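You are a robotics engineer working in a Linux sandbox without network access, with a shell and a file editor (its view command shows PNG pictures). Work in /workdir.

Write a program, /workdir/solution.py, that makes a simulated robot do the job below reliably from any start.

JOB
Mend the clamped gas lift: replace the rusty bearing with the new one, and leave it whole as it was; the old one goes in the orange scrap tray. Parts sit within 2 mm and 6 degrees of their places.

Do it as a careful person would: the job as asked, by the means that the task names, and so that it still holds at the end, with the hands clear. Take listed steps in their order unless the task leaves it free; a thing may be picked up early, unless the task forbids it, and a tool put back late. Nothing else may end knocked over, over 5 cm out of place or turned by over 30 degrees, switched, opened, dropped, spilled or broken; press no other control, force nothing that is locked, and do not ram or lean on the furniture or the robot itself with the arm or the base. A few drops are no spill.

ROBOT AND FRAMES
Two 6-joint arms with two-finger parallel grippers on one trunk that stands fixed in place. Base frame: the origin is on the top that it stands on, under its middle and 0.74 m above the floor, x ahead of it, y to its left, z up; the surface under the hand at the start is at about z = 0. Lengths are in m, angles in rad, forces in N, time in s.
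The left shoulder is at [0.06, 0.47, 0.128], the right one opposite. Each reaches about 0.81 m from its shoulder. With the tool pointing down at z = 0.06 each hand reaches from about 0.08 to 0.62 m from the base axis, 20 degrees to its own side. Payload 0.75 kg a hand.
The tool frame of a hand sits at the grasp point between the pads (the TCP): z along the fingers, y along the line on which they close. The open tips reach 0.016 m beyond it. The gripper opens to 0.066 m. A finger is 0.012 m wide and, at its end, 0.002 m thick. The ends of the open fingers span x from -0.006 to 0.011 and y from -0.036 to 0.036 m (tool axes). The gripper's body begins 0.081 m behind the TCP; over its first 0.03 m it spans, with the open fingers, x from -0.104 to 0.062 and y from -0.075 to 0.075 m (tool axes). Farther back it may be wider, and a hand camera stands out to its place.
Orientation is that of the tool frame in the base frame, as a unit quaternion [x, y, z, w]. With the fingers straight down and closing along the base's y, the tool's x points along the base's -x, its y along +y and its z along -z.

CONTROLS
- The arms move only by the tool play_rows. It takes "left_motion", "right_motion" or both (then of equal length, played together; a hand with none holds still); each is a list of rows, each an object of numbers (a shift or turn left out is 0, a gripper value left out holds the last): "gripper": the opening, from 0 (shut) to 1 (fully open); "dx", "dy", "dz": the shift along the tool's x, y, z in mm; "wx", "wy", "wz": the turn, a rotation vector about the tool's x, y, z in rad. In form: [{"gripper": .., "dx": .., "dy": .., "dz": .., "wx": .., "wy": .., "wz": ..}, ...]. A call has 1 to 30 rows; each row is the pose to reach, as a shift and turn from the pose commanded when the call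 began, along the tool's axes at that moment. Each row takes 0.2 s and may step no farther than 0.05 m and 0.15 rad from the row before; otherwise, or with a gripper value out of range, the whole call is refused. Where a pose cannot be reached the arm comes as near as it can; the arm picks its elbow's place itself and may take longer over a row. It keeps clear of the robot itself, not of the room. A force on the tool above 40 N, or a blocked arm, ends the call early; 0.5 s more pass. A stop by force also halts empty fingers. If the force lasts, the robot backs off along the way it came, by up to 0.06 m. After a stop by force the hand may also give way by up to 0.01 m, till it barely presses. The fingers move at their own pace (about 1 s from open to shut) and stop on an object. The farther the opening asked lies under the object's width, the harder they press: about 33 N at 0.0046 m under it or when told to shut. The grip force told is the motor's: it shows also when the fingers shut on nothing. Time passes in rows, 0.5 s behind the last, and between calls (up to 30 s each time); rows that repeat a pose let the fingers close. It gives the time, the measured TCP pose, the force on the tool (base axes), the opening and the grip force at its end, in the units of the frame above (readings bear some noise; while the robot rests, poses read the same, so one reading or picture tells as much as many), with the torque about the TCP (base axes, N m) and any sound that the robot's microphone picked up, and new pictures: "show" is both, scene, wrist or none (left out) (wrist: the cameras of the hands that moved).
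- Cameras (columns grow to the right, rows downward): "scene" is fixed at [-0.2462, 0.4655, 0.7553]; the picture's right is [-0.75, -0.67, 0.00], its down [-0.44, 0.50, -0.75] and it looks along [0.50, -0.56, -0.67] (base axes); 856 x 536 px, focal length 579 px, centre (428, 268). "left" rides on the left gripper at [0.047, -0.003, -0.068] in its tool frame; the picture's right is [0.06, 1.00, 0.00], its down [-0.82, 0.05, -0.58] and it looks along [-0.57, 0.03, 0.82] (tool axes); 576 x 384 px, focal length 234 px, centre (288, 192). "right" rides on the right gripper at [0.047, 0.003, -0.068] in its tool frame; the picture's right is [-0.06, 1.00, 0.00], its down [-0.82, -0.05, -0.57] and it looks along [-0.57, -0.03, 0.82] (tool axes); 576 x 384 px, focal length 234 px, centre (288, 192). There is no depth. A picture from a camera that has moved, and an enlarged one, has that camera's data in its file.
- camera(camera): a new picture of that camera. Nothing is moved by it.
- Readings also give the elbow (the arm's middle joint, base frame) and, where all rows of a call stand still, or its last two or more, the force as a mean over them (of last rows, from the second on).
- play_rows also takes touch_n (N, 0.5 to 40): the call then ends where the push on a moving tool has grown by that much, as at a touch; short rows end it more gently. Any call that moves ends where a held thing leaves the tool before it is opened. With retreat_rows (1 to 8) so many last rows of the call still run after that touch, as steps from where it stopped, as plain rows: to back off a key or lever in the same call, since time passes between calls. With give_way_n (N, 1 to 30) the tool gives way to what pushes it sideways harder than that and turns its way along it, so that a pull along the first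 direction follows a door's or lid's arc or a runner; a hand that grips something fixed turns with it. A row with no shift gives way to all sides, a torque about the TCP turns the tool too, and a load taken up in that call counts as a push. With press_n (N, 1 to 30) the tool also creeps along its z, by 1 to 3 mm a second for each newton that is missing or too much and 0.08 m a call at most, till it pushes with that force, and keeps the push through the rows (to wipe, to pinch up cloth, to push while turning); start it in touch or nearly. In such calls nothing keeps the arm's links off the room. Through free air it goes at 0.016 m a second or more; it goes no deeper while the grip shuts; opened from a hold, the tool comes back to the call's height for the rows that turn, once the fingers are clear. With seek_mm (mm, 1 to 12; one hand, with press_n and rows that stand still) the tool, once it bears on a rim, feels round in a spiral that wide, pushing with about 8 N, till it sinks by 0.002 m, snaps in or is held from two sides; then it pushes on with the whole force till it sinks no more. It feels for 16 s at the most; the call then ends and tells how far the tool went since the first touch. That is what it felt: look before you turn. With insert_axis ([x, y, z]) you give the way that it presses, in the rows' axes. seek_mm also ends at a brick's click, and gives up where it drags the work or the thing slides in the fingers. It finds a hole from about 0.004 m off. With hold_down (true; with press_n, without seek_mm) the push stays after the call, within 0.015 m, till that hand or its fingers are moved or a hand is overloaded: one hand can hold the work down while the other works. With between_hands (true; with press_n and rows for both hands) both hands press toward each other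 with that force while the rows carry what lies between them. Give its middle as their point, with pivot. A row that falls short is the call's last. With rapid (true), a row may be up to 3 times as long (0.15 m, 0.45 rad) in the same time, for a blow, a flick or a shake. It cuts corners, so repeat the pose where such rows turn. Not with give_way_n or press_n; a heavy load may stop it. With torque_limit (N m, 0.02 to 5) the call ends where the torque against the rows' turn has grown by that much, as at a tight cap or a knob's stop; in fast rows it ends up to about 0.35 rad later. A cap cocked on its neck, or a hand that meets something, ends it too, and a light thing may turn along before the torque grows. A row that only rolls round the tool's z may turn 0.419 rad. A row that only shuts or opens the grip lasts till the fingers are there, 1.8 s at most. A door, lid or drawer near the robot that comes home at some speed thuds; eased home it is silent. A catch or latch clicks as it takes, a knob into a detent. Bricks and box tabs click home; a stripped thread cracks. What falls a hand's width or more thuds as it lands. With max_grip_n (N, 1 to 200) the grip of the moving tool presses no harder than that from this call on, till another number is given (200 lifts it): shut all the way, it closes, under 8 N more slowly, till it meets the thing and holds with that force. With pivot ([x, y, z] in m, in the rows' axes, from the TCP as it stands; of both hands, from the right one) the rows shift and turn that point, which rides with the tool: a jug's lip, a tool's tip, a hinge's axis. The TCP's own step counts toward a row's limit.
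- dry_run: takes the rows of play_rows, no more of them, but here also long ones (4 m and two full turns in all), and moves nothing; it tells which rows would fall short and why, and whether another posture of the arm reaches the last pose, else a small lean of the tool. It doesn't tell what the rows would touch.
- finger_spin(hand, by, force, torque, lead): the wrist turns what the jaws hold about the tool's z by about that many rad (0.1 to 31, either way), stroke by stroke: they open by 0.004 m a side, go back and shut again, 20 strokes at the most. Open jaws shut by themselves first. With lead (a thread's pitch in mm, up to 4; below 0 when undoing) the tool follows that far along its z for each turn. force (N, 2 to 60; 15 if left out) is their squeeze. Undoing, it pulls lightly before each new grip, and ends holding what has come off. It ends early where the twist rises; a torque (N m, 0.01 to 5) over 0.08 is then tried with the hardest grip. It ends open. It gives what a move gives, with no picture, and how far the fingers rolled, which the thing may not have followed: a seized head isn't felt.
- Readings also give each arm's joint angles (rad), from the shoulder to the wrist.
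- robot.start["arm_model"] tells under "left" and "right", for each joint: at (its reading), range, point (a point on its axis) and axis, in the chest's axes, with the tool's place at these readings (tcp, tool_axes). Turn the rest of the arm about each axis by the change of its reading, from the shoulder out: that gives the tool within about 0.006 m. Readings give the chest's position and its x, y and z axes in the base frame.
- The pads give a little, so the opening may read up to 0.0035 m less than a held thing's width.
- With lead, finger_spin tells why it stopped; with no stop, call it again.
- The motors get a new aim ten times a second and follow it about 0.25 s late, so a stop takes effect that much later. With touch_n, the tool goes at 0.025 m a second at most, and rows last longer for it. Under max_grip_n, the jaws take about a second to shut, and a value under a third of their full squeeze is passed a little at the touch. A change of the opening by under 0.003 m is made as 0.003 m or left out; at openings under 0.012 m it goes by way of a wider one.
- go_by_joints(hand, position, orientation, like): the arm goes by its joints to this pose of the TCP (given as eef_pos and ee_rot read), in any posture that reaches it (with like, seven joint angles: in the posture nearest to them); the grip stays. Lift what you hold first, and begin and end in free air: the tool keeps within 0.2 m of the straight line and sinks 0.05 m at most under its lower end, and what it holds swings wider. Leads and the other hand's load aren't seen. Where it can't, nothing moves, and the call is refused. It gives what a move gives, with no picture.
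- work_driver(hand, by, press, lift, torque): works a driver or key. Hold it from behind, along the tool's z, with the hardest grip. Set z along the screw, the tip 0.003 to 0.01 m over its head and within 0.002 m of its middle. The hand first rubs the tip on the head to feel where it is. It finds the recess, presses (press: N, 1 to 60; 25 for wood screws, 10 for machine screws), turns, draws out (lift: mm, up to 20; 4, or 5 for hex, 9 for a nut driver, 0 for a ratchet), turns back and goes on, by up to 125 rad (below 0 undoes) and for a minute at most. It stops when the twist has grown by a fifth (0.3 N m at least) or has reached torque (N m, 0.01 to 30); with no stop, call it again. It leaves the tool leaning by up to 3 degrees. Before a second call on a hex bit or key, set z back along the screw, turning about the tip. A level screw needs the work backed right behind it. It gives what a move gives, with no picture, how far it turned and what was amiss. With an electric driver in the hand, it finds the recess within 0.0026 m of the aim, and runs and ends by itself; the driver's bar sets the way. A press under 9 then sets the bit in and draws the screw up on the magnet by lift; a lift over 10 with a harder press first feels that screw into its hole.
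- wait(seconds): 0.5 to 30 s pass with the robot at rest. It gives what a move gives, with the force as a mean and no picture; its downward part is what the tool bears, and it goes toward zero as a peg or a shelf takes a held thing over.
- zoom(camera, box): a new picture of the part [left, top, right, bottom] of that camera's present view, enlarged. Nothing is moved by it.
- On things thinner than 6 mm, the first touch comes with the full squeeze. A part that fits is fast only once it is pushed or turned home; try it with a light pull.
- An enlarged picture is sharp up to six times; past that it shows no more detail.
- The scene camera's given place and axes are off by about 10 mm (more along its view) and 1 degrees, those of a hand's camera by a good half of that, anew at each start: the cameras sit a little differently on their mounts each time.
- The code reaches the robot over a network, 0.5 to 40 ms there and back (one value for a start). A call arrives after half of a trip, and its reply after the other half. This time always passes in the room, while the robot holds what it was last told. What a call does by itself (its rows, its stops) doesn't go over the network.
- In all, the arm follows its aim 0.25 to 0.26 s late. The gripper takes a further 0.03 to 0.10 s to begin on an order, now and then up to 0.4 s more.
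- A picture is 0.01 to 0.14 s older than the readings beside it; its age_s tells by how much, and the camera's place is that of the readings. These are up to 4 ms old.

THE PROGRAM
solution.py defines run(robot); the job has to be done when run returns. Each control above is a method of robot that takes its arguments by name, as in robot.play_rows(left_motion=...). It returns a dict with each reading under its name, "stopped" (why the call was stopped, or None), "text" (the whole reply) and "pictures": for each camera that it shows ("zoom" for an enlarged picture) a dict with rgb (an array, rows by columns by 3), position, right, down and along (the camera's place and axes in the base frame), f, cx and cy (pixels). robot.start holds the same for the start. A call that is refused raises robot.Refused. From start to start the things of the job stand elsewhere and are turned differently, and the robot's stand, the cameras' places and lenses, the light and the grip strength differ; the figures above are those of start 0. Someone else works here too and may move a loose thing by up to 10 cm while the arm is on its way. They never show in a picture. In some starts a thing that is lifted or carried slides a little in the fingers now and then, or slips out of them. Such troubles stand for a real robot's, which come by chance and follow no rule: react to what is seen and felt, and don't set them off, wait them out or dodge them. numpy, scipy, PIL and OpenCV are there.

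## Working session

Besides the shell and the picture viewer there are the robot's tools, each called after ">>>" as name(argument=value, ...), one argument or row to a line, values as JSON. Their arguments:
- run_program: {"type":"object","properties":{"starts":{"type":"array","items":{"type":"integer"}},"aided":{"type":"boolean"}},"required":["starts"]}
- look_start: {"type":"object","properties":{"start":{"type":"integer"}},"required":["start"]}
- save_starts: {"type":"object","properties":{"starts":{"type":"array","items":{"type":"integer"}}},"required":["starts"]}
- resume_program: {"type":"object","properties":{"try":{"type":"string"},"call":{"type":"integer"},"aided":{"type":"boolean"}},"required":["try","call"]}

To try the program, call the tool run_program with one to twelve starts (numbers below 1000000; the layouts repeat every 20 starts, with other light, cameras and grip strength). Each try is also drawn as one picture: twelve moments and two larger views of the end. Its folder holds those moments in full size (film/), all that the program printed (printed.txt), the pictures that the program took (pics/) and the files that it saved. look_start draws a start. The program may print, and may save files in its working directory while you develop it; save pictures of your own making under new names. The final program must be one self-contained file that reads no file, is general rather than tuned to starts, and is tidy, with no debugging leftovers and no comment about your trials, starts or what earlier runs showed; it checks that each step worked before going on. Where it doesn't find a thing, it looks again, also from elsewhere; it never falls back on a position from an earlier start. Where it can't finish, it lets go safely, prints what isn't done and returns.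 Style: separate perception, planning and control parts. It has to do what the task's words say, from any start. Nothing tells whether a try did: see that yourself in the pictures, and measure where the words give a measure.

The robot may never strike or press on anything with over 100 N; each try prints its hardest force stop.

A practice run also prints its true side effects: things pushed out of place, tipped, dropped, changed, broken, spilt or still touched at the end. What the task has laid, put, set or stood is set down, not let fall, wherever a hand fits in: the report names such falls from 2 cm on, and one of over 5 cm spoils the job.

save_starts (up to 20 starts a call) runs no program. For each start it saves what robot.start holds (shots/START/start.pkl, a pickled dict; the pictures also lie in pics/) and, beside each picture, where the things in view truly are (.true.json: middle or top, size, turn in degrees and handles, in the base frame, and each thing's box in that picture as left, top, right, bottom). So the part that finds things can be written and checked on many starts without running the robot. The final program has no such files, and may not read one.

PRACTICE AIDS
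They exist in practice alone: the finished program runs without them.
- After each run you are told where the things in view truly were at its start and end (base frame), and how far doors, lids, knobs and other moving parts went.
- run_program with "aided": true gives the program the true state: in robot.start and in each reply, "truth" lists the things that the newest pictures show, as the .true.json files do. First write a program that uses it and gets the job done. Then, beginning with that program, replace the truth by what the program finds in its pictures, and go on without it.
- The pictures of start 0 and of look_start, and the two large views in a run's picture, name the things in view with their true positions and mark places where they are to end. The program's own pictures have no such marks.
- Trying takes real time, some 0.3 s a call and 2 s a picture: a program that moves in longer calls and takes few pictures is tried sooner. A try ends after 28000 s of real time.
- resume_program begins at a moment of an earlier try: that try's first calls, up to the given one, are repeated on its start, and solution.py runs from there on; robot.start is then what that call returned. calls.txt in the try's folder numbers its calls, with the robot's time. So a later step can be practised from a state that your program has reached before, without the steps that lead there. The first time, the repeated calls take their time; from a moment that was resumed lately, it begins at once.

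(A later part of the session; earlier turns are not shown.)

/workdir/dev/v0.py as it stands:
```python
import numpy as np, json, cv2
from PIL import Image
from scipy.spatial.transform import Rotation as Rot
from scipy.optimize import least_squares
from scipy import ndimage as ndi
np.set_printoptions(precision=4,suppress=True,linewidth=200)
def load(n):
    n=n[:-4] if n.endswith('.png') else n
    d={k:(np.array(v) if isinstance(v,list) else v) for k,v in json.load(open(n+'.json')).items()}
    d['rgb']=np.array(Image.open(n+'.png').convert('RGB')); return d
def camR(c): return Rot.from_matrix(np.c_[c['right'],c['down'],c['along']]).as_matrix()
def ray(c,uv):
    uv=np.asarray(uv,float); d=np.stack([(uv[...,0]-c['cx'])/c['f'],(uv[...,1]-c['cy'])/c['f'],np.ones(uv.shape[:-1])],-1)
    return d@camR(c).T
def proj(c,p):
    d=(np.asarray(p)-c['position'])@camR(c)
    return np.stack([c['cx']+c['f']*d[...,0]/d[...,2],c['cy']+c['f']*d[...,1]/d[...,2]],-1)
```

```bash
cd /workdir && cat src/20_see.py
```

```text
# ---------------------------------------------------------------------------------------------------------
# Perception
# ---------------------------------------------------------------------------------------------------------

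WORK_MIDDLE, WORK_REACH = np.array([0.3, 0.0, 0.0]), 0.45

Sighting = namedtuple("Sighting", "place axes share")


class View:
    """A picture, with the place and the axes of its camera in the base frame."""

    def __init__(self, picture, gains=None):
        self.rgb = np.asarray(picture["rgb"], np.float32)[..., :3]
        self.focal = float(picture["f"])
        self.middle = np.array([picture["cx"], picture["cy"]], float)
        self.position = np.array(picture["position"], float)
        self.axes = Rotation.from_matrix(
            np.column_stack([picture["right"], picture["down"], picture["along"]])).as_matrix()
        self.gains = self.balance() if gains is None else gains

    def project(self, points):
        local = (np.asarray(points) - self.position) @ self.axes
        return self.middle + self.focal * local[..., :2] / np.maximum(local[..., 2:], 1e-4)

    def on_level(self, points, z):
        """Where the lines of sight to some points meet the height z."""
        rays = points - self.position
        return self.position + rays * (z - self.position[2]) / rays[..., 2:]

    def shows(self, points, margin=2):
        pixels = self.project(points)
        size = np.array(self.rgb.shape[1::-1])
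        return np.all((pixels > margin) & (pixels < size - margin), axis=-1)

    def pixel_size(self, point):
        return float((np.asarray(point) - self.position) @ self.axes[:, 2]) / self.focal

    def sample(self, points, blur=0.0):
        """The colours at a two-dimensional array of points."""
        image = cv2.GaussianBlur(self.rgb, (0, 0), blur) if blur > 0.3 else self.rgb
        pixels = (self.project(points) - 0.5).astype(np.float32)
        return cv2.remap(image, pixels[..., 0], pixels[..., 1], cv2.INTER_LINEAR,
                         borderMode=cv2.BORDER_REPLICATE)

    def balance(self):
        """The gains that give the table, the bluest of the bright surfaces, its own colour."""
        colours = self.rgb[::4, ::4].reshape(-1, 3) + 1
        bright = colours[colours[:, 2] > 0.6 * np.percentile(colours[:, 2], 90)]
        blue = bright[:, 1:].mean(1) / bright[:, 0]
        table = bright[blue > np.percentile(blue, 97) - 0.07]
        return (TABLE_COLOUR / np.median(table, axis=0)).astype(np.float32)

    def painted(self, points, paint):
        """Which of a two-dimensional array of points show a paint."""
        tones = cv2.cvtColor(self.sample(points, 0.7) * self.gains, cv2.COLOR_RGB2HSV)
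        tones[..., 0] = (tones[..., 0] + 60) % 360 - 60
        low, high = np.array(PAINTS[paint]).T
        return np.all((tones >= low) & (tones <= high), axis=-1) & self.shows(points)


class Outline:
    """Points along an edge, each with the edge's direction and its outward normal."""

    def __init__(self, points, tangents, normals):
        self.points, self.tangents, self.normals = points, tangents, normals

    @staticmethod
    def circle(radius, count=96):
        angles = (np.arange(count) + 0.5) * 2 * np.pi / count
        normals = np.column_stack([np.cos(angles), np.sin(angles), 0 * angles])
        return Outline(radius * normals, np.cross(UP, normals), normals)

    @staticmethod
    def circles(rims):
        return Outline.join([Outline.circle(radius).placed(-below * UP) for radius, below in rims])

    @staticmethod
    def line(start, end, normal, count):
        points = np.linspace(start, end, count)
        return Outline(points, np.tile(unit(points[-1] - points[0]), (count, 1)),
                       np.tile(np.asarray(normal, float), (count, 1)))

    @staticmethod
    def rectangle(size, corner=4 * MM):
        sides = []
        for across, along in ((0, 1), (1, 0)):
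            reach = np.eye(3)[along] * (size[along] / 2 - corner)
            for normal in (np.eye(3)[across], -np.eye(3)[across]):
                middle = normal * size[across] / 2
                sides.append(Outline.line(middle - reach, middle + reach, normal, int(size[along] / (3 * MM))))
        return Outline.join(sides)

    @staticmethod
    def join(outlines):
        return Outline(*(np.concatenate([getattr(o, name) for o in outlines])
                         for name in ("points", "tangents", "normals")))

    def placed(self, position, axes=np.eye(3)):
        return Outline(position + self.points @ axes.T, self.tangents @ axes.T, self.normals @ axes.T)


def level_grid(middle, half, step):
    offsets = np.arange(-int(half / step), int(half / step) + 1) * step
    x, y = np.meshgrid(offsets, offsets)
    return middle + np.stack([x, y, 0 * x], -1)


def edge_field(view, grid, step):
    """How edge-like each grid point is, as the cosine and sine of twice the edge's direction."""
    pixel = view.pixel_size(grid[len(grid) // 2, len(grid) // 2])
    image = np.sqrt(view.sample(grid, max(0.8, 0.7 * step / pixel)) + 10)
    dx = cv2.Sobel(image, cv2.CV_32F, 1, 0) / 8
    dy = cv2.Sobel(image, cv2.CV_32F, 0, 1) / 8
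    field = np.stack([(dx * dx - dy * dy).sum(-1), 2 * (dx * dy).sum(-1)], -1)
    strength = np.linalg.norm(field, axis=-1, keepdims=True)
    floor = max(12 * np.percentile(strength, 35), 0.004)
    gain = np.sqrt(strength) / (np.sqrt(strength) + np.sqrt(floor)) / (strength + floor)
    return (field * gain * view.shows(grid)[..., None]).astype(np.float32)


def edge_scores(field, points, normals, step):
    """How well the edges of a field agree with a level outline, for its middle at each grid point."""
    half = int(np.abs(points[:, :2]).max() / step) + 1
    kernel = np.zeros((2 * half + 1, 2 * half + 1, 2), np.float32)
    columns, rows = np.round(points[:, :2] / step).astype(int).T + half
    nx, ny = normals[:, :2].T
    np.add.at(kernel, (rows, columns), np.column_stack([nx * nx - ny * ny, 2 * nx * ny]) / len(nx))
    return np.pad(cv2.matchTemplate(field, kernel, cv2.TM_CCORR), half)


def match_outline(view, outline, guess, search, depth, turns, step):
    """The place near guess, and the one of some turns, at which an outline agrees best with the edges."""
    size = np.linalg.norm(outline.points[:, :2], axis=1).max()
    count = int(size * depth / (view.position[2] - guess[2]) / step + 0.7)
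    grid = level_grid(guess, size + search + (count + 3) * step, step)
    field, near = edge_field(view, grid, step), apart(grid, guess) <= search + step
    best = (-1.0, guess, turns[0])
    for axes in turns:
        placed = outline.placed(guess, axes)
        points = view.on_level(placed.points, guess[2]) - guess
        for scale in 1 + step / size * np.arange(-count, count + 1):
            scores = edge_scores(field, scale * points, placed.normals, step) * near
            if scores.max() > best[0]:
                seen = grid[np.unravel_index(scores.argmax(), scores.shape)]
                best = (scores.max(), view.position + (seen - view.position) / scale, axes)
    return best[1:]


def trace_edges(view, outline, reach, darker_inside):
    """Looks for the edge near each point of an outline.

    Gives which points have one, and for each the normal of the plane through the camera and that
    edge, and the shift along this normal that brings the point into the plane."""
    step = 0.4 * view.pixel_size(outline.points.mean(0))
    across = np.arange(-int(reach / step) - 10, int(reach / step) + 11) * step
    lines = outline.points[:, None] + across[:, None] * outline.normals[:, None]
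    colours = sum(view.sample(lines + k * step * outline.tangents[:, None]) for k in (-6, -3, 0, 3, 6)) / 5
    slope = ndimage.gaussian_filter1d(colours, 2.5, axis=1, order=1)[:, 9:-9]
    slope = slope.mean(-1) if darker_inside else np.linalg.norm(slope, axis=-1)
    peak = slope[:, 1:-1].argmax(1) + 1
    before, top, after = (slope[np.arange(len(peak)), peak + k] for k in (-1, 0, 1))
    found = (top > 0.5) & (top > before) & (top >= after) & view.shows(outline.points)
    fine = 0.5 * (before - after) / np.minimum(before - 2 * top + after, -1e-6)
    edges = outline.points + (across[9:-9][peak] + step * np.clip(fine, -1, 1))[:, None] * outline.normals
    planes = unit(np.cross(edges - view.position, outline.tangents))
    return found, planes, ((view.position - outline.points) * planes).sum(1)


def robust_solve(rows, values, noise, prior):
    """Solves rows @ x = values, discounting outliers; prior is the expected size of each x."""
    weights = np.ones(len(values))
    for spread in (8, 4, 2, 1, 1, 1):
        normal = rows.T @ (rows * weights[:, None]) + np.diag((noise / np.asarray(prior)) ** 2)
        x = np.linalg.solve(normal, rows.T @ (weights * values))
        weights = 1 / (1 + ((rows @ x - values) / (spread * noise)) ** 2) ** 2
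    return x


def fit_outline(view, outline, place, axes, reaches, shift, tilt, darker_inside=False):
    """Moves an outline onto its edges, by about shift and tilt at most; tells the share of it that lies on one."""
    start, start_axes = place, axes
    prior = np.concatenate([np.broadcast_to(shift, 3), np.broadcast_to(tilt, 3)])
    noise = 0.7 * view.pixel_size(outline.placed(place, axes).points.mean(0))
    change = np.zeros(6)
    for reach in reaches:
        placed = outline.placed(place, axes)
        found, planes, gaps = trace_edges(view, placed, reach, darker_inside)
        rows = np.hstack([planes, np.cross(placed.points - place, planes)])
        change = robust_solve(rows[found], (gaps + rows @ change)[found], noise, prior)
        place, axes = start + change[:3], turn(change[3:]) @ start_axes
    found, _, gaps = trace_edges(view, outline.placed(place, axes), reaches[-1], darker_inside)
    return Sighting(place, axes, float(np.mean(found & (np.abs(gaps) < 1.5 * noise))))


UPRIGHT = [np.eye(3)]
LEANING = UPRIGHT + [turn(np.radians(tilt) * heading(azimuth)) for tilt in (15, 24, 32, 40)
                     for azimuth in np.radians(np.arange(0, 360, 20))]


def find_round(view, guess, rims, search, depth, turns=UPRIGHT):
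    """The top of a round thing with these rims, within search of guess and within depth of its height."""
    outline = Outline.circles(rims)
    step = max(1.3 * view.pixel_size(guess), 0.12 * MM)
    top, axes = match_outline(view, outline, guess, search, depth, turns, step)
    return fit_outline(view, outline, top, axes, (2 * step, 1.5 * step, 1.5 * step), (MM, MM, 0.3 * depth),
                       1e-6 if turns is UPRIGHT else 0.1)


def find_rectangle(view, guess, size, search, yaws):
    """The middle and the axes of a nearly level rectangle near guess."""
    outline = Outline.rectangle(size)
    middle, axes = match_outline(view, outline, guess, search, 8 * MM, [turn(yaw * UP) for yaw in yaws], 1.5 * MM)
    return fit_outline(view, outline, middle, axes, (5 * MM, 3 * MM, 2 * MM, 1.5 * MM, 1.2 * MM), 0.01, 0.05)


def find_patch(view, paint, near, within, area):
    """The patch of a paint, at the height of near, that comes closest to an area; None if none is like it.

    Its axes follow its longer side, and its share tells how close it comes."""
    step = np.sqrt(area) / 30
    grid = level_grid(near, within, step)
    mask = cv2.morphologyEx(view.painted(grid, paint).astype(np.uint8), cv2.MORPH_OPEN, np.ones((3, 3)))
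    mask = cv2.morphologyEx(mask, cv2.MORPH_CLOSE, np.ones((5, 5)))
    patches = []
    for contour in cv2.findContours(mask, cv2.RETR_EXTERNAL, cv2.CHAIN_APPROX_NONE)[0]:
        ratio = max(cv2.contourArea(cv2.convexHull(contour)), 1) * step ** 2 / area
        middle, (length, width), yaw = cv2.minAreaRect(contour)
        patches.append(Sighting(grid[0, 0] + step * np.append(middle, 0),
                                turn(np.radians(yaw + 90 * (width > length)) * UP), min(ratio, 1 / ratio)))
    return max((patch for patch in patches if patch.share > 0.45), key=lambda patch: patch.share, default=None)


def find_board(view, near=WORK_MIDDLE, within=WORK_REACH):
    return find_patch(view, "wood", at_height(near, BOARD_HEIGHT), within, np.prod(BOARD_SIZE))


def find_tray(view, near=WORK_MIDDLE, within=WORK_REACH):
    return find_patch(view, "orange", at_height(near, 0.8 * TRAY_HEIGHT), within, np.prod(TRAY_SIZE))


def find_lift(view):
    """The tip of the whole lift's rod, from the red cap on the black tube; None if the view doesn't show them."""
    grid = level_grid(WORK_MIDDLE + ROD_HEIGHT * UP, WORK_REACH, 3 * MM)
    across = 0.7 * TUBE.radius * unit(np.cross(grid - view.position + 1e-6, UP))
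    tube = np.mean([view.painted(grid - below * UP + side * across, TUBE.paint)
                    for below in (0.03, 0.06, 0.09, 0.12) for side in (-1, 1)], axis=0)
    scores = ndimage.uniform_filter(view.painted(grid, CAP.paint) * tube, 6)
    best = np.unravel_index(scores.argmax(), scores.shape)
    return Sighting(grid[best], np.eye(3), scores[best]) if scores[best] > 0.35 else None


def paint_share(view, part, sighting):
    """How much of a part's top has the part's paint."""
    radii = np.linspace(0.5, 0.92, 5) * part.rims[0, 0]
    points = np.array([Outline.circle(radius, 24).placed(sighting.place, sighting.axes).points for radius in radii])
    return view.painted(points, part.paint).mean()


def spot_part(view, part, near, within, count):
    """The likeliest places of a part's top in a wide view, the best first."""
    step = max(view.pixel_size(near), MM)
    grid = level_grid(near, within, step)
    rim = Outline.circle(part.radius)
    edges = edge_scores(edge_field(view, grid, step), rim.points, rim.normals, step)
    paint = ndimage.uniform_filter(view.painted(grid, part.paint).astype(float), int(1.6 * part.radius / step))
    scores = (edges + 0.1) * (paint + 0.05) * (paint > 0.15)
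    peaks = (scores == ndimage.maximum_filter(scores, int(2 * part.radius / step))) & (scores > 0.1)
    return grid[peaks][np.argsort(-scores[peaks])][:count]


def map_table(views, middle, half, step):
    """A grid over the table, which of its points are bare table, and which are hidden by the leaflet."""
    grid = level_grid(at_height(middle, 0), half, step)
    bare = np.any([view.painted(grid, "table") for view in views], axis=0)
    paper = np.any([view.painted(grid, "paper") for view in views], axis=0) & ~bare
    return grid, ndimage.median_filter(bare, 3), ndimage.binary_opening(paper, np.ones((4, 4)))


FINGER_CORNER = np.array([-5 * MM, 0.0, 16 * MM])
FINGER_TIP_WIDTH = 10 * MM
FINGER_UNDERSIDE = unit(np.array([-0.165, 0.0, -1.0]))


def finger_outline(opening):
    """The tip edge and the lower edge of both pads, in the tool frame."""
    edges = []
    for side in (-1, 1):
        corner = FINGER_CORNER + [0, side * opening / 2, 0]
        tip = np.array([FINGER_TIP_WIDTH, 0, 0])
        edges.append(Outline.line(corner + 0.1 * tip, corner + 0.9 * tip, [0, -side, 0], 20))
        edges.append(Outline.line(corner + 2 * MM * FINGER_UNDERSIDE, corner + 26 * MM * FINGER_UNDERSIDE,
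                                  [0, -side, 0], 24))
    return Outline.join(edges)


def find_fingers(view, tcp, axes, opening):
    """The tool's place and axes as the picture shows them."""
    fingers = finger_outline(opening)
    outline = fingers.placed(tcp, axes)
    steps = np.arange(-20, 21, 1.6) * MM
    shifts = np.stack(np.meshgrid(steps, steps, steps), -1).reshape(-1, 3) @ view.axes.T
    points, normals = outline.points[::3], outline.normals[::3]
    inside, outside = (view.sample(shifts[:, None] + points + k * 1.2 * MM * normals, 2).mean(-1) for k in (-1, 1))
    contrast = np.clip((outside - inside) / (outside + inside + 1), 0, 0.4).mean(1)
    return fit_outline(view, fingers, tcp + shifts[contrast.argmax()], axes,
                       (2.5 * MM, 1.5 * MM, MM, 0.6 * MM), 0.02, 0.003, darker_inside=True)
```

```bash
cd /workdir && cat src/30_plan.py src/40_arm.py
```

```text
# ---------------------------------------------------------------------------------------------------------
# Planning
# ---------------------------------------------------------------------------------------------------------

PITCHES = {"right": np.radians(30), "left": np.radians(40)}  # the left hand has farther to reach
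LEAST_SWING = np.radians(20)  # between hand and arm, seen from above: the wrist's roll ends short of none
CRUISE = 0.25                 # the height at which hands and loads pass over the lift
TUCK = 0.3                    # the distance from the shoulder at which a hand swings round it
FULL_OPENING = 66 * MM


def ahead(axes):
    """The level direction in which the fingers lean."""
    return unit(np.cross(UP, axes[:, 1]))


class Chain:
    """The kinematics of one arm, from the model that the robot tells."""

    def __init__(self, model, chest, pitch):
        self.pitch = pitch
        self.used = [i for i, axis in enumerate(model["axis"]) if np.linalg.norm(axis) > 0.5]
        self.at = np.array(model["at"])[self.used]
        self.limits = np.array(model["range"])[self.used]
        self.points = np.array(model["point"])[self.used] + chest
        self.directions = unit(np.array(model["axis"])[self.used])
        self.tcp = np.array(model["tcp"]) + chest
        self.axes = Rotation.from_matrix(np.array(model["tool_axes"]).T).as_matrix()
        self.shoulder = self.points[0]
        self.inward = -np.sign(self.shoulder[1])

    def forward(self, angles):
        """The TCP, the tool's axes, the Jacobian and the joints' places."""
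        rotation, shift, points, directions = np.eye(3), np.zeros(3), [], []
        for point, direction, angle in zip(self.points, self.directions, angles - self.at):
            points.append(rotation @ point + shift)
            directions.append(rotation @ direction)
            step = turn(direction * angle)
            shift = shift + rotation @ (point - step @ point)
            rotation = rotation @ step
        tcp = rotation @ self.tcp + shift
        points, directions = np.array(points), np.array(directions)
        return tcp, rotation @ self.axes, np.vstack([np.cross(directions, tcp - points).T, directions.T]), points

    def inverse(self, tcp, axes, seed):
        """The joint angles near seed for a pose, and by how much they miss it."""
        angles, weights = np.array(seed, float), np.array([1, 1, 1, 0.2, 0.2, 0.2])
        for _ in range(60):
            now, now_axes, jacobian, _ = self.forward(angles)
            miss = weights * np.concatenate([tcp - now, turn_of(axes @ now_axes.T)])
            if np.linalg.norm(miss) < 2e-6:
                break
            jacobian = jacobian * weights[:, None]
            step = np.linalg.solve(jacobian.T @ jacobian + 1e-5 * np.eye(6), jacobian.T @ miss)
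            angles = np.clip(angles + step * min(1, 0.3 / np.abs(step).max()), *self.limits.T)
        return angles, float(np.linalg.norm(miss))

    def azimuth(self, point):
        return float(np.arctan2(point[1] - self.shoulder[1], point[0] - self.shoulder[0]))

    def swing(self, point, axes):
        """The angle from the arm to the hand, seen from above."""
        return wrap(self.azimuth(self.shoulder + ahead(axes)) - self.azimuth(point))

    def tool_axes(self, azimuth):
        """Fingers pointing down and leaning toward azimuth, the camera on top."""
        z = np.sin(self.pitch) * heading(azimuth) - np.cos(self.pitch) * UP
        x = np.cos(self.pitch) * heading(azimuth) + np.sin(self.pitch) * UP
        return np.column_stack([x, np.cross(z, x), z])

    def stance(self, point):
        """The usual axes of the tool at a point."""
        return self.tool_axes(self.azimuth(point) + self.inward * LEAST_SWING)

    def polar(self, point, axes):
        return np.array([apart(point, self.shoulder), self.azimuth(point), point[2], self.swing(point, axes)])

    def pose(self, distance, azimuth, z, swing):
        return at_height(self.shoulder + distance * heading(azimuth), z), self.tool_axes(azimuth + swing)

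    def posture(self, tcp, axes):
        """The joint angles for a pose with the elbow up and the wrist bent down, and by how much they miss it."""
        swing = self.inward * self.swing(tcp, axes)
        seed = [self.inward * self.azimuth(tcp), 0.2, 1.2, 0.2 * np.sign(swing), 1.1, wrap(np.pi - swing)]
        return self.inverse(tcp, axes, seed)

    def reaches(self, point, axes):
        """Whether a pose lies well within the joints' ranges and away from the stretched wrist."""
        angles, miss = self.posture(point - axes @ FINGER_CORNER, axes)
        return miss < 1e-4 and np.abs(self.limits.T - angles).min() > 0.04 and angles[4] > 0.2

    def slack(self, angles):
        """How far each joint sags behind its command, and how far friction holds it back."""
        joints = self.forward(angles)[3]
        shoulder = 0.0015 + 0.084 * apart(joints[4], joints[0]) ** 2
        return (np.array([0, -shoulder, -0.008, 0.0023 * np.sign(angles[3]), -0.0015, 0]),
                np.array([0.0022, 0.0035 + 0.52 * shoulder, 0.0088, 0.0035, 0.0045, 0.002]))

    def route(self, start, goal):
        """Poses from one polar pose to another: up first, and round the shoulder with the arm drawn in."""
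        corners = [start, np.array([start[0], start[1], goal[2], start[3]])]
        if abs(goal[1] - start[1]) > 0.3:
            corners += [np.array([TUCK, end[1], goal[2], end[3]]) for end in (start, goal)]
        corners.append(goal)
        poses = []
        for a, b in zip(corners, corners[1:]):
            change = b - a
            length = np.linalg.norm(change[:3] * [1, max(a[0], b[0]), 1])
            count = int(max(length / 0.03, abs(change[1] + change[3]) / 0.12)) + 1
            poses += [self.pose(*(a + change * k / count)) for k in range(1, count + 1)]
        return poses


class Lean:
    """How far a tool truly leans from its reading in any posture, as follows from the postures that were measured.

    The lean is taken to come from an offset in each joint and in the tool's mount, and a little from elsewhere."""

    def __init__(self, chain):
        self.chain, self.measured, self.weights = chain, [], []

    def sources(self, angles):
        _, axes, jacobian, _ = self.chain.forward(angles)
        return angles, np.hstack([jacobian[3:5], 0.5 * axes[:2]])

    @staticmethod
    def likeness(a, b):
        return a[1] @ b[1].T + 0.1 * np.exp(-2 * np.sum((a[0] - b[0]) ** 2)) * np.eye(2)

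    def learn(self, angles, skew):
        self.measured = [(sources, lean) for sources, lean in self.measured
                         if np.linalg.norm(sources[0] - angles) > 0.3]
        self.measured.append((self.sources(angles), turn_of(skew)[:2]))
        sources, leans = zip(*self.measured)
        gram = np.block([[self.likeness(a, b) for b in sources] for a in sources])
        self.weights = np.linalg.solve(gram + 0.002 * np.eye(len(gram)), np.concatenate(leans)).reshape(-1, 2)

    def skew(self, angles):
        """The rotation from the tool's axes as read to its true ones."""
        here, lean = self.sources(angles), np.zeros(3)
        for (sources, _), weight in zip(self.measured, self.weights):
            lean[:2] += self.likeness(here, sources) @ weight
        return turn(lean)


def hand_points(opening):
    """Points on the fingers, the gripper's body and the camera in the tool frame, and the room that each needs."""
    fingers = [FINGER_CORNER + [x, side * (opening / 2 + y), -back]
               for back in np.array([0, 6, 12, 20, 32, 50]) * MM for side in (-1, 1)
               for x in np.linspace(-0.165 * back, FINGER_TIP_WIDTH + 0.3 * back, 3)
               for y in (0, 2 * MM + 0.3 * back)]
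    body = [(x, y, -0.081) for x in np.linspace(-0.104, 0.062, 7) for y in np.linspace(-0.075, 0.075, 7)]
    camera = [(x, y, -0.06) for x in (0.04, 0.08) for y in (-0.025, 0, 0.025)]
    return np.array(fingers + body + camera), np.repeat([5 * MM, 20 * MM], [len(fingers), len(body + camera)])


def crowding(point, axes, opening, obstacles):
    """How much the obstacles (x, y, radius, top) take of the room round a hand: none at 0, all at 1."""
    points, room = hand_points(opening)
    points = point + (points - FINGER_CORNER) @ axes.T
    gaps = np.maximum(apart(points[:, None], obstacles[:, :3]) - obstacles[:, 2], points[:, 2:] - obstacles[:, 3])
    return max(0.0, 1 - (gaps.min(1) / room).min())


def rank_stances(chain, point, opening, obstacles, normal=UP):
    """The axes with which a hand can work at a point, the best first.

    The pads of the best ones close along the level line of a face with the given normal."""
    stances = []
    for swing in np.arange(LEAST_SWING, 2.1, np.radians(5)):
        for side in (1, -1):
            axes = chain.tool_axes(chain.azimuth(point) + side * chain.inward * swing)
            crowd = crowding(point, axes, opening, obstacles)
            if crowd < 1.3 and chain.reaches(point, axes) and chain.reaches(at_height(point, CRUISE), axes):
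                stances.append((crowd + 0.15 * swing + 0.1 * (side < 0) + 2 * abs(normal @ axes[:, 1]), axes))
    return [axes for _, axes in sorted(stances, key=lambda stance: stance[0])]


def plan_berths(chain, grid, bare, parts):
    """Spots of bare table for parts, out beside the arm; the tube stands farthest, so that no hand passes it."""
    room = ndimage.distance_transform_edt(np.pad(bare, 1))[1:-1, 1:-1] * apart(grid[0, 0], grid[0, 1])
    berths = {}
    for part in parts:
        distance, margin, spacing = (0.49, 0.07, 0.11) if part is TUBE else (0.35, 0.035, 0.055)
        costs = apart(grid, chain.shoulder + distance * heading(0)) + (room < margin)
        costs += apart(grid, chain.shoulder) < TUCK + 0.01
        best = np.unravel_index(costs.argmin(), costs.shape)
        if costs[best] >= 1:
            raise Failure(f"there is no bare spot for the {part.name}")
        berths[part] = grid[best]
        room[apart(grid, grid[best]) < spacing] = 0
    return berths


# ---------------------------------------------------------------------------------------------------------
# Control
# ---------------------------------------------------------------------------------------------------------

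class Arm:
    """One arm. Its poses are those of the point between the lowest corners of the two pads."""

    def __init__(self, robot, side):
        self.robot, self.side = robot, side
        self.chain = Chain(robot.start["arm_model"][side], np.array(robot.start["chest position"]), PITCHES[side])
        self.lean = Lean(self.chain)
        self.bias = np.zeros(3)
        self.load, self.width, self.gains = None, 0.0, None
        self.take(robot.start)
        self.commanded = self.tcp, self.read_axes
        view = View(robot.start["pictures"][side])
        self.told_mount = self.read_axes.T @ (view.position - self.tcp), self.read_axes.T @ view.axes
        self.mount = self.told_mount

    def take(self, reply):
        self.tcp = np.array(reply[self.side + "_eef_pos"])
        self.read_axes = Rotation.from_quat(reply[self.side + "_ee_rot"]).as_matrix()
        self.angles = np.array(reply[self.side + "_joint angles"])[self.chain.used]
        self.opening = reply[self.side + "_grip_width"]

    @property
    def axes(self):
        return self.lean.skew(self.angles) @ self.read_axes

    @property
    def point(self):
        return self.tcp + self.axes @ FINGER_CORNER

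    def look(self, middle=None, half=None):
        """A view from the hand, of everything or of what lies within half of middle, with the camera's true pose."""
        if middle is None:
            view = View(self.robot.camera(camera=self.side)["pictures"][self.side], self.gains)
        else:
            reply = self.robot.zoom(camera=self.side, box=self.box(middle, half))
            view = View(reply["pictures"]["zoom"], self.gains)
        self.read_axes = view.axes @ self.told_mount[1].T
        self.tcp = view.position - self.read_axes @ self.told_mount[0]
        view.position, view.axes = self.tcp + self.axes @ self.mount[0], self.axes @ self.mount[1]
        return view

    def box(self, middle, half):
        told = self.robot.start["pictures"][self.side]
        local = (self.axes.T @ (middle - self.tcp) - self.mount[0]) @ self.mount[1]
        size = np.array(told["rgb"].shape[1::-1], float)
        reach = size / 2 * np.clip(2 * told["f"] * half / local[2] / size[1], 1 / 6, 1)
        pixel = np.clip(np.array([told["cx"], told["cy"]]) + told["f"] * local[:2] / local[2], reach, size - reach)
        return np.concatenate([pixel - reach, pixel + reach]).tolist()

    def calibrate(self):
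        """Measures the camera's colour cast on the table, and its place on the hand against the fingers."""
        self.gains = self.look().balance()
        view = self.look(self.point, 0.042)
        fingers = find_fingers(view, self.tcp, self.axes, self.opening)
        if fingers.share > 0.6:
            self.mount = fingers.axes.T @ (view.position - fingers.place), fingers.axes.T @ view.axes
        return fingers.share > 0.6

    def level(self, up, point):
        """Learns that what seems to be the direction up is upright; gives where a point seen just now then is."""
        change = turn(np.cross(up, UP))
        self.lean.learn(self.angles, change @ self.lean.skew(self.angles))
        return self.tcp + change @ (point - self.tcp)

    def rows(self, poses):
        tcp, axes = self.commanded
        return [dict(zip(("dx", "dy", "dz", "wx", "wy", "wz"),
                         np.concatenate([axes.T @ (p - tcp) / MM, turn_of(axes.T @ a)]).tolist())) for p, a in poses]

    def play(self, poses, opening=None, **options):
        """Sends poses of the TCP as rows."""
        rows = self.rows(poses)
        if opening is not None:
            rows = [dict(row, gripper=float(np.clip(opening / FULL_OPENING, 0, 1))) for row in rows]
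        reply = self.robot.play_rows(**{self.side + "_motion": rows}, **options)
        self.take(reply)
        self.commanded = poses[-1]
        trouble = reply["stopped"] or next((name for name in reply if "out of reach" in name), None)
        if trouble:
            self.swing_to(self.point, self.axes)
            raise Mishap(trouble)
        if self.load and self.opening < self.width - 8 * MM:
            raise Mishap("it has left the fingers")

    def command(self, point, axes, angles, friction=0.0):
        """The pose to ask for, so that the soft joints come to a pose; and their angles there."""
        tcp, read_axes = point - axes @ FINGER_CORNER, self.lean.skew(angles).T @ axes
        goal, _ = self.chain.inverse(tcp, read_axes, angles)
        sag, drag = self.chain.slack(goal)
        lead = self.chain.forward(goal)[2] @ (sag + drag * np.clip((goal - angles) * friction, -1, 1))
        weight = self.load.sag * UP if self.load else 0
        return (tcp + self.bias + weight + lead[:3], turn(lead[3:]) @ read_axes), goal

    def swing_to(self, point, axes):
        """Goes to a pose by the joints, through free air."""
        (tcp, read_axes), angles = self.command(point, axes, self.chain.posture(point, axes)[0])
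        like = np.zeros(7)
        like[self.chain.used] = angles
        self.take(self.robot.go_by_joints(hand=self.side, position=tcp.tolist(), like=like.tolist(),
                                          orientation=Rotation.from_matrix(read_axes).as_quat().tolist()))
        self.commanded = tcp, read_axes

    def follow(self, path, opening=None):
        """Goes through poses, leading each joint by its friction while it moves."""
        angles, _ = self.chain.inverse(self.tcp, self.read_axes, self.angles)
        poses = [self.commanded]
        for point, axes in path:
            pose, angles = self.command(point, axes, angles, len(path) / 0.0012)
            poses += self.steps(poses[-1], pose)
        poses += [poses[-1], self.command(*path[-1], angles)[0]]
        for first in range(1, len(poses), 30):
            self.play(poses[first:first + 30], opening)

    @staticmethod
    def steps(start, end, shift=0.045, angle=0.14):
        """Poses that lead from one pose to another in steps no longer than shift and angle."""
        rotation = turn_of(end[1] @ start[1].T)
        count = int(max(np.linalg.norm(end[0] - start[0]) / shift, np.linalg.norm(rotation) / angle)) + 1
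        return [(start[0] + (end[0] - start[0]) * k, turn(rotation * k) @ start[1])
                for k in np.arange(1, count + 1) / count]

    def move(self, point, axes, step=0.025, opening=None):
        """Goes straight to a pose."""
        self.follow(self.steps((self.point, self.axes), (point, axes), step, 0.1), opening)

    def settle(self, point, axes, level=0.5 * MM, height=0.8 * MM, step=0.015, opening=None):
        """Goes to a pose and corrects until it is within level and height of it."""
        for _ in range(7):
            self.move(point, axes, step, opening)
            miss = point - self.point
            self.bias += np.clip(0.7 * miss - 0.4 * np.clip(miss, -1.5 * MM, 1.5 * MM), -3 * MM, 3 * MM)
            self.bias = np.clip(self.bias, -12 * MM, 12 * MM)
            if np.hypot(*miss[:2]) < level and abs(miss[2]) < height:
                break
        if np.linalg.norm(miss) > max(4 * MM, 2 * height):
            raise Mishap("the hand doesn't get to its place")

    def sink(self, point, axes, stride):
        """Goes down to a point, stride by stride; tells whether it got there without being held up."""
        for z in np.append(np.arange(self.point[2] - stride, point[2] + MM, -stride), point[2]):
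            self.move(at_height(point, z), axes, step=max(stride / 5, 1.5 * MM))
            if self.point[2] - z > 4.5 * MM:
                return False
        return True

    def can_reach(self, point, axes):
        """Whether the robot lets the hand go to a pose, and a little beyond it."""
        pose, _ = self.command(point - 8 * MM * UP, axes, self.chain.posture(point, axes)[0])
        text = self.robot.dry_run(**{self.side + "_motion": self.rows([pose])})["text"]
        return "fall short" not in text or (self.must_flip(point, axes) and "another posture" in text)

    def must_flip(self, point, axes):
        return self.chain.swing(point, axes) * self.chain.swing(self.point, self.axes) < 0

    def travel(self, point, axes, opening=None):
        """Goes to the cruising height over a point."""
        height = CRUISE + (max(self.load.height - self.load.hold - 0.02, 0) if self.load else 0)
        goal = self.chain.polar(at_height(point, height), axes)
        if self.must_flip(point, axes):
            start = self.chain.polar(self.point, self.axes)
            aloft = np.array([TUCK, start[1], height, np.sign(start[3]) * LEAST_SWING])
            self.follow(self.chain.route(start, aloft))
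            self.swing_to(*self.chain.pose(*aloft[:3], -aloft[3]))
        self.follow(self.chain.route(self.chain.polar(self.point, self.axes), goal), opening)

    def rest_pose(self, z=CRUISE):
        return self.chain.pose(TUCK, 0, z, self.chain.inward * LEAST_SWING)

    def grip(self, part):
        self.play([self.commanded] * 2, 0)
        self.load, self.width = part, self.opening

    def release(self, opening):
        """Stops pushing and opens the fingers where they are."""
        self.load = None
        self.play([self.commanded] * 2, opening)
        self.move(self.point, self.axes)
```

```bash
cd /workdir && cat src/50_job.py dev/dbg.py dev/off.py
```

```text
# ---------------------------------------------------------------------------------------------------------
# The job
# ---------------------------------------------------------------------------------------------------------

STACK = (CAP, BRASS, TUBE, RING, STEEL)  # what has to come off the rod before the bearing, from the top


def opening_for(part):
    return 2 * part.radius + 9 * MM


class Job:
    def __init__(self, robot):
        self.robot = robot
        self.right, self.left = Arm(robot, "right"), Arm(robot, "left")
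        self.tips = {}     # the rod's tip, as each arm has it
        self.places = {}   # the tops of the parts that are off the rod
        self.berths = {}   # where the parts wait
        self.board = self.tray = None
        self.leaflet = np.zeros((0, 3))

    # Finding the fixed things

    def overviews(self, arm):
        """Wide views: from the scene camera, then from a hand on its way round its shoulder."""
        yield View(self.robot.start["pictures"]["scene"])
        yield View(self.robot.camera(camera="scene")["pictures"]["scene"])
        for azimuth in (0.7, 1.1, 0.3):
            arm.travel(*arm.chain.pose(TUCK, arm.chain.inward * azimuth, CRUISE, arm.chain.inward * LEAST_SWING))
            yield arm.look()

    def spot(self, arm, find, name):
        for view in self.overviews(arm):
            sighting = find(view)
            if sighting:
                return sighting
        raise Failure(f"the {name} can't be found")

    def wake(self, arm):
        """Turns a hand into its working posture at its own side, and calibrates its camera."""
        point, axes = arm.rest_pose(LEAFLET_HEIGHT + 0.07)
        arm.swing_to(point, axes)
        for z in (0.12, 0.18, 0.08):
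            arm.move(at_height(point, z), axes, opening=FULL_OPENING)
            if arm.calibrate():
                return
        raise Failure(f"the {arm.side} camera doesn't show the fingers")

    def level_on_board(self, axes):
        """Levels the right hand, just over the board, against the board's face."""
        arm = self.right
        yaw = turn_of(self.board.axes)[2]
        for _ in range(3):
            arm.move(self.board.place + 0.08 * UP, axes, opening=FULL_OPENING)
            board = find_rectangle(arm.look(), self.board.place, BOARD_SIZE, 0.025, yaw + np.radians(range(-8, 9, 2)))
            if board.share < 0.7:
                return False
            self.board = board._replace(place=arm.level(board.axes[:, 2], board.place))
            if board.axes[2, 2] > np.cos(np.radians(1)):
                return True
        return False

    def measure_board(self):
        arm = self.right
        self.board = self.spot(arm, find_board, "peg board")
        for _ in range(3):
            arm.travel(self.board.place, arm.chain.stance(self.board.place))
            self.board = find_board(arm.look(), self.board.place, 0.2) or self.board
            axes = self.stance(arm, self.board.place + 0.08 * UP, FULL_OPENING)
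            arm.travel(self.board.place, axes)
            if self.level_on_board(axes):
                return
        raise Failure("the peg board can't be measured")

    def measure_lift(self, arm, part, tip):
        """Finds the rod's tip near tip, with a part uppermost on the rod, and levels the hand against the lift."""
        rims, over = (CAP.rims, CAP.seat) if part is CAP else (ROD_RIMS, 0)
        axes = arm.chain.stance(tip)
        arm.travel(tip, axes, FULL_OPENING)
        for _ in range(5):
            patch = find_patch(arm.look(tip, 0.08), part.paint, tip + part.seat * UP, 0.08, np.pi * part.radius ** 2)
            if patch:
                off, tip = apart(patch.place, tip), at_height(patch.place, tip[2])
            if patch and off < 6 * MM:
                top = find_round(arm.look(tip, 0.02), tip + over * UP, rims, 5 * MM, 12 * MM)
                foot = tip - (ROD_HEIGHT - PLATE_HEIGHT) * UP
                plate = find_rectangle(arm.look(foot, 0.11), foot, PLATE_SIZE, 0.035, np.radians(range(0, 180, 3)))
                if top.share > 0.6 and plate.share > 0.35:
                    up = unit(top.place - plate.place)
                    tip = self.tips[arm] = arm.level(up, top.place) - over * UP
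                    if up[2] > np.cos(np.radians(1)):
                        return
            arm.move(tip + (part.seat + 0.06) * UP, axes)
        raise Failure(f"the {arm.side} hand can't measure the lift")

    def survey(self):
        arm = self.right
        self.wake(self.left)
        self.left.travel(*self.left.rest_pose())
        self.wake(arm)
        tip = self.tips[arm] = self.spot(arm, find_lift, "lift").place
        self.measure_board()
        arm.travel(self.board.place, arm.chain.stance(self.board.place))
        views = [arm.look()]
        self.places[NEW] = self.board.place + NEW.height * UP
        for azimuth in (0.3, -0.3):
            arm.travel(*arm.chain.pose(TUCK, azimuth, CRUISE, LEAST_SWING))
            views.append(arm.look())
        self.measure_lift(arm, CAP, tip)
        grid, bare, paper = map_table(views + [arm.look()], arm.chain.shoulder + [0.3, 0.3, 0], 0.45, 5 * MM)
        self.leaflet = grid[::4, ::4][paper[::4, ::4]]
        self.berths = plan_berths(arm.chain, grid, bare, (TUBE, CAP, BRASS, RING, STEEL, NEW))

    def obstacles(self, but=None):
        """What stands on the table, as upright cylinders: x, y, radius and top."""
        tip = self.tips[self.right]
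        rows = [(*tip[:2], 0.03, ROD_HEIGHT + CAP.seat), (*tip[:2], 0.065, 0.04)]
        rows += [(*peg[:2], radius * MM, self.board.place[2] + top * MM) for radius, top in ((7, 12), (3, 20))
                 for peg in self.board.place + PEGS @ self.board.axes.T]
        rows += [(*top[:2], part.radius, top[2]) for part, top in self.places.items() if part is not but]
        rows += [(*point[:2], 0.01, LEAFLET_HEIGHT) for point in self.leaflet]
        return np.array(rows)

    def stance(self, arm, point, opening, part=None, normal=UP):
        """The axes with which a hand best works at a point."""
        for axes in rank_stances(arm.chain, point, opening, self.obstacles(part), normal):
            if arm.can_reach(point, axes):
                return axes
        raise Mishap("no hand fits there")

    # Finding the parts

    def sight(self, arm, part, guess, search, depth, turns=UPRIGHT):
        """A part's top near guess, or None."""
        view = arm.look(guess, part.radius + search + 3 * MM)
        on_rod = not arm.load and apart(guess, self.tips[arm]) < 5 * MM
        seen = find_round(view, guess, part.rims if on_rod else part.edges, search, depth, turns)
        return seen if seen.share > 0.5 and paint_share(view, part, seen) > 0.35 else None

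    def search(self, arm, part):
        """Finds a part that is off the rod: where it was last, else round about."""
        last = self.places[part]
        for shift, swing in ((0, 0), (-0.1, 0), (0.05, 0.3), (0.05, -0.3)):
            distance, azimuth = arm.chain.polar(last, arm.axes)[:2]
            arm.travel(*arm.chain.pose(max(distance + shift, TUCK - 0.05), azimuth + swing, CRUISE,
                                       arm.chain.inward * LEAST_SWING), FULL_OPENING)
            for guess in spot_part(arm.look(), part, last, 0.25, 4):
                seen = self.sight(arm, part, guess, 5 * MM, 20 * MM, LEANING)
                if seen:
                    self.places[part] = seen.place
                    return seen
        raise Failure(f"the {part.name} can't be found")

    def check_grip(self, arm):
        """Where the held part's top is from the pads' corners, in the tool frame."""
        part = arm.load
        seen = self.sight(arm, part, arm.point + part.hold * UP, 5 * MM, 5 * MM)
        if seen is None:
            raise Mishap("it doesn't sit squarely in the fingers")
        return arm.axes.T @ (seen.place - arm.point)

    # Handling the parts

    def grasp(self, arm, part, top, axes, flush, turns=UPRIGHT):
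        """Takes hold of a part from above; flush says that the pads go down to what it lies on."""
        arm.settle(top + 0.015 * UP, axes, 2 * MM, 3 * MM, 0.025, opening_for(part))
        seen = self.sight(arm, part, top, 6 * MM, 5 * MM, turns)
        if seen is None:
            raise Mishap("it isn't where it was")
        goal = seen.place - min(part.hold, part.height if flush else 1) * UP - 0.7 * MM * ahead(axes)
        if flush:
            arm.settle(goal + 3 * MM * UP, axes, 0.7 * MM, 1.5 * MM)
            arm.move(goal - 2.5 * MM * UP, axes, 2 * MM)
        else:
            arm.settle(goal, axes, 0.7 * MM, step=5 * MM)
        arm.grip(part)
        if not -6 * MM < arm.opening - 2 * part.radius < 2 * MM:
            arm.release(opening_for(part))
            raise Mishap("the fingers missed it")
        return goal

    def take_off(self, arm, part):
        """Draws a part off the rod."""
        tip = self.tips[arm]
        axes = arm.chain.stance(tip)
        arm.travel(tip, axes)
        goal = self.grasp(arm, part, tip + part.seat * UP, axes, part is BRASS)
        arm.move(goal + (part.height - part.seat + 0.01) * UP, axes, 8 * MM if part is TUBE else 4 * MM)
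        self.check_grip(arm)

    def pick_up(self, arm, part):
        """Picks up a part that lies loose; tells whether it lay flat."""
        seen = self.search(arm, part)
        flat = seen.axes[2, 2] > np.cos(np.radians(18))
        axes = self.stance(arm, seen.place - part.hold * UP, opening_for(part), part, UP if flat else seen.axes[:, 2])
        arm.travel(seen.place, axes)
        if part is NEW and apart(seen.place, self.board.place) < 0.1:
            self.level_on_board(axes)
        arm.move(seen.place + 0.06 * UP, axes)
        seen = self.sight(arm, part, seen.place, 0.02, 0.012, UPRIGHT if flat else LEANING)
        if seen is None:
            raise Mishap("it isn't where it was")
        goal = self.grasp(arm, part, seen.place, axes, part.hold >= part.height, UPRIGHT if flat else LEANING)
        arm.move(goal + 0.025 * UP, axes, 5 * MM)
        return flat

    def set_down(self, arm, spot, axes):
        """Lowers the held part until the surface near spot bears it, and lets go."""
        part = arm.load
        goal = spot + max(part.height - part.hold, 0) * UP
        arm.settle(goal + 0.012 * UP, axes, 3 * MM, 2 * MM, 0.025)
        if arm.sink(goal - 0.025 * UP, axes, 4 * MM):
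            raise Mishap("nothing bears it there")
        top = arm.point + min(part.hold, part.height) * UP
        arm.release(opening_for(part))
        arm.move(top + 0.03 * UP, axes, 0.01)
        seen = self.sight(arm, part, top, 8 * MM, 10 * MM)
        self.places[part] = seen.place if seen else top

    def lay_aside(self, arm, part):
        spot = at_height(self.berths[part], self.board.place[2] - BOARD_HEIGHT)
        axes = self.stance(arm, spot + part.height * UP, opening_for(part), part)
        arm.travel(spot, axes)
        self.set_down(arm, spot, axes)

    def scrap(self, arm, part):
        """Lays the held part in the tray."""
        self.tray = self.spot(arm, find_tray, "scrap tray")
        back = self.tray.place - 0.13 * heading(arm.chain.azimuth(self.tray.place))
        arm.travel(back, arm.chain.stance(back))
        self.tray = find_tray(arm.look(), self.tray.place, 0.22) or self.tray
        spot = at_height(self.tray.place, self.tips[arm][2] - ROD_HEIGHT + TRAY_FLOOR)
        axes = self.stance(arm, spot, opening_for(part), part)
        arm.travel(spot, axes)
        self.set_down(arm, spot, axes)

    def thread(self, arm, part):
        """Puts the held part on the rod."""
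        tip = self.tips[arm]
        axes = arm.chain.stance(tip)
        arm.travel(tip, axes)
        held = axes @ self.check_grip(arm)
        arm.settle(tip + (part.height + 8 * MM) * UP - held, axes, MM, 2 * MM)
        if part.mouth < part.height - 5 * MM and not arm.sink(tip + (part.mouth + 8 * MM) * UP - held, axes, 15 * MM):
            raise Mishap("it doesn't go over the cylinder")
        for _ in range(4):
            arm.settle(tip + (part.mouth + 3 * MM) * UP - held, axes, 0.4 * MM, 1.2 * MM, 3 * MM)
            held = axes @ self.check_grip(arm)
            arm.sink(tip + (part.seat - 2 * MM) * UP - held, axes, 10 * MM)
            if arm.point[2] + held[2] < tip[2] + part.mouth - 4 * MM:
                break
        else:
            raise Mishap("it doesn't go on the rod")
        if part is CAP:
            self.press(arm, tip + part.seat * UP - held, axes)
        arm.release(opening_for(part))
        arm.move(tip + (max(part.seat, 0) + 0.015) * UP, axes, 8 * MM)
        self.places.pop(part)
        seen = self.sight(arm, part, tip + part.seat * UP, 3 * MM, 5 * MM)
        if seen is None or abs(seen.place[2] - tip[2] - part.seat) > 2 * MM:
            raise Failure(f"the {part.name} doesn't sit in its place")

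    def press(self, arm, goal, axes):
        arm.move(goal - 0.025 * UP, axes, 3 * MM)
        arm.move(goal, axes, 5 * MM)

    def run(self):
        right, left = self.right, self.left
        self.survey()
        for part in STACK:
            self.take_off(right, part)
            self.lay_aside(right, part)
        right.travel(*right.rest_pose())
        self.measure_lift(left, RUSTY, self.tips[right])
        self.take_off(left, RUSTY)
        self.scrap(left, RUSTY)
        left.travel(*left.rest_pose())
        for part in (NEW,) + STACK[::-1]:
            while not self.pick_up(right, part):
                self.lay_aside(right, part)
            self.thread(right, part)
        right.travel(*right.rest_pose())


def run(robot):
    Job(robot).run()


# ===== debugging hooks =====
import json, time, traceback
from PIL import Image
np.set_printoptions(precision=3,suppress=True,linewidth=200)
N=[0]; LAST={}; DEPTH=[0]; STEP=['']
def mm(v): return (np.asarray(v)*1e3).round(1)
def say(*a): print('%6.1f #%d'%(LAST.get('t',0),LAST.get('n',0)),' '*DEPTH[0],*a)
def keep(name,view,point=np.zeros(3)):
    N[0]+=1; n=f'{N[0]:03d}_{name}'
    Image.fromarray(view.rgb.astype('u1')).save(n+'.png',compress_level=1)
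    json.dump(dict(position=view.position.tolist(),right=view.axes[:,0].tolist(),down=view.axes[:,1].tolist(),along=view.axes[:,2].tolist(),f=view.focal,cx=view.middle[0],cy=view.middle[1],point=point.tolist(),gains=view.gains.tolist()),open(n+'.json','w'))
def show(x):
    if isinstance(x,Sighting): return f'<{mm(x.place)} tilt {np.degrees(np.arccos(min(1,x.axes[2,2]))):.1f} sh {x.share:.2f}>'
    if isinstance(x,Part): return x.name
    if isinstance(x,Arm): return x.side
    if isinstance(x,np.ndarray): return str(mm(x)) if x.shape==(3,) else ('az%.0f'%np.degrees(np.arctan2(*ahead(x)[1::-1])) if x.shape==(3,3) else (str(mm(x).tolist()) if x.ndim==2 and x.shape[1]==3 and len(x)<6 else ''))
    if isinstance(x,(bool,np.bool_)) or x is None: return str(x)
    if isinstance(x,float): return '%.3f'%x
    return ''
def trace(owner,name,enter=False,args=True):
    fn=owner[name] if isinstance(owner,dict) else getattr(owner,name)
    def w(*a,**k):
        s=' '.join(filter(None,map(show,a))) if args else ''
        if enter:
            say(name.upper(),s); DEPTH[0]+=1; old=STEP[0]; STEP[0]=name+''.join('_'+x.name.split()[0] for x in a if isinstance(x,Part))
        try: r=fn(*a,**k)
        finally:
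            if enter: DEPTH[0]-=1; STEP[0]=old
        if not enter or r is not None: say(name,'' if enter else s,'->',show(r))
        return r
    if isinstance(owner,dict): owner[name]=w
    else: setattr(owner,name,w)
for n in 'find_round find_rectangle find_patch find_lift paint_share spot_part find_fingers'.split(): trace(globals(),n,args=n=='find_round')
for n in [n for n in vars(Job) if not n.startswith('_') and n not in('obstacles','overviews','sight','stance','run','check_grip')]: trace(Job,n,True)
trace(Job,'stance'); trace(Job,'check_grip')
_look=Arm.look
def look(s,*a):
    v=_look(s,*a); keep(STEP[0],v,s.point); say(f'pic {N[0]} at',mm(s.point)); return v
Arm.look=look
_settle=Arm.settle
def settle(s,p,*a,**k):
    n=LAST['n']
    try: _settle(s,p,*a,**k)
    finally: say('settle',LAST['n']-n,'miss',mm(p-s.point),'bias',mm(s.bias))
Arm.settle=settle
_sink=Arm.sink
def sink(s,p,*a,**k):
    r=_sink(s,p,*a,**k); say('sink',r,'off',mm(s.point-p),'at',mm(s.point),'F',LAST.get(s.side+'_ft_force')); return r
Arm.sink=sink
_grip=Arm.grip
def grip(s,*a,**k):
    _grip(s,*a,**k); say('grip',mm(s.opening),LAST[s.side+'_grip_force'],'at',mm(s.point))
Arm.grip=grip
_level=Arm.level
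def level(s,*a):
    b=np.degrees(turn_of(s.lean.skew(s.angles))); r=_level(s,*a); say('level',b,'->',np.degrees(turn_of(s.lean.skew(s.angles)))); return r
Arm.level=level
class Spy:
    def __init__(s,r): s.r=r; s.start=r.start; s.Refused=r.Refused; s.seen={}
    def __getattr__(s,name):
        def call(**k):
            r=getattr(s.r,name)(**k); n=LAST.get('n',0)+1
            LAST.update({a:b for a,b in r.items() if a not in('pictures','truth')}); LAST['n']=n
            odd={a:b for a,b in r.items() if (a=='stopped' and b) or 'sound' in a or 'reach' in a or 'heard' in a}
            if odd and name!='dry_run': say('!!',name,odd)
            for t in r.get('truth',None) or []:
                if 'centre' in t:
                    key=(t['name'],); sig=(*t['centre'],t['tilt']); old=s.seen.setdefault(key,[])
                    if sig not in old[-2:]: old.append(sig); say('      T',t['name'],t['centre'],'tilt',t['tilt'])
            return r
        return call
_run=run
def run(robot):
    try: _run(Spy(robot))
    except Exception: print(traceback.format_exc()[-1500:])
    say('END cpu',round(time.process_time()))
import glob,time,sys
for f in sorted(glob.glob('/workdir/src/[1-3]*.py')): exec(open(f).read())
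from v0 import load
from PIL import Image
np.set_printoptions(precision=2,suppress=True,linewidth=200)
def V(pat):
    f=sorted(glob.glob('/workdir/runs/'+pat+'*.png'))[0]; d=load(f); v=View(d,np.float32(d['gains']) if 'gains' in d else None); v.point=d.get('point'); v.name=f; return v
def rings(v,guess,r0,r1,search=3e-3):
    out=[]; step=.12e-3; grid=level_grid(guess,r1+search+1e-3,step); field=edge_field(v,grid,step); near=apart(grid,guess)<search
    for r in np.arange(r0,r1,step):
        o=Outline.circle(r,160); s=edge_scores(field,o.points,o.normals,step)*near; out.append((r,grid[np.unravel_index(s.argmax(),s.shape)],s.max()))
    for k in range(1,len(out)-1):
        if out[k][2]>max(out[k-1][2],out[k+1][2],.45):
            r,seen,sc=out[k]; p,_,sh=fit_outline(v,Outline.circle(r),seen,np.eye(3),(.25e-3,.2e-3),(1e-3,1e-3,3e-3),1e-6); d=v.position[2]-p[2]
            print('   r/d %.5f r@z %.2f'%(r/d,1e3*r/d*(v.position[2]-guess[2])),(v.position+(p-v.position)*(v.position[2]-guess[2])/d)*1e3,'%.2f %.2f'%(sc,sh))
```

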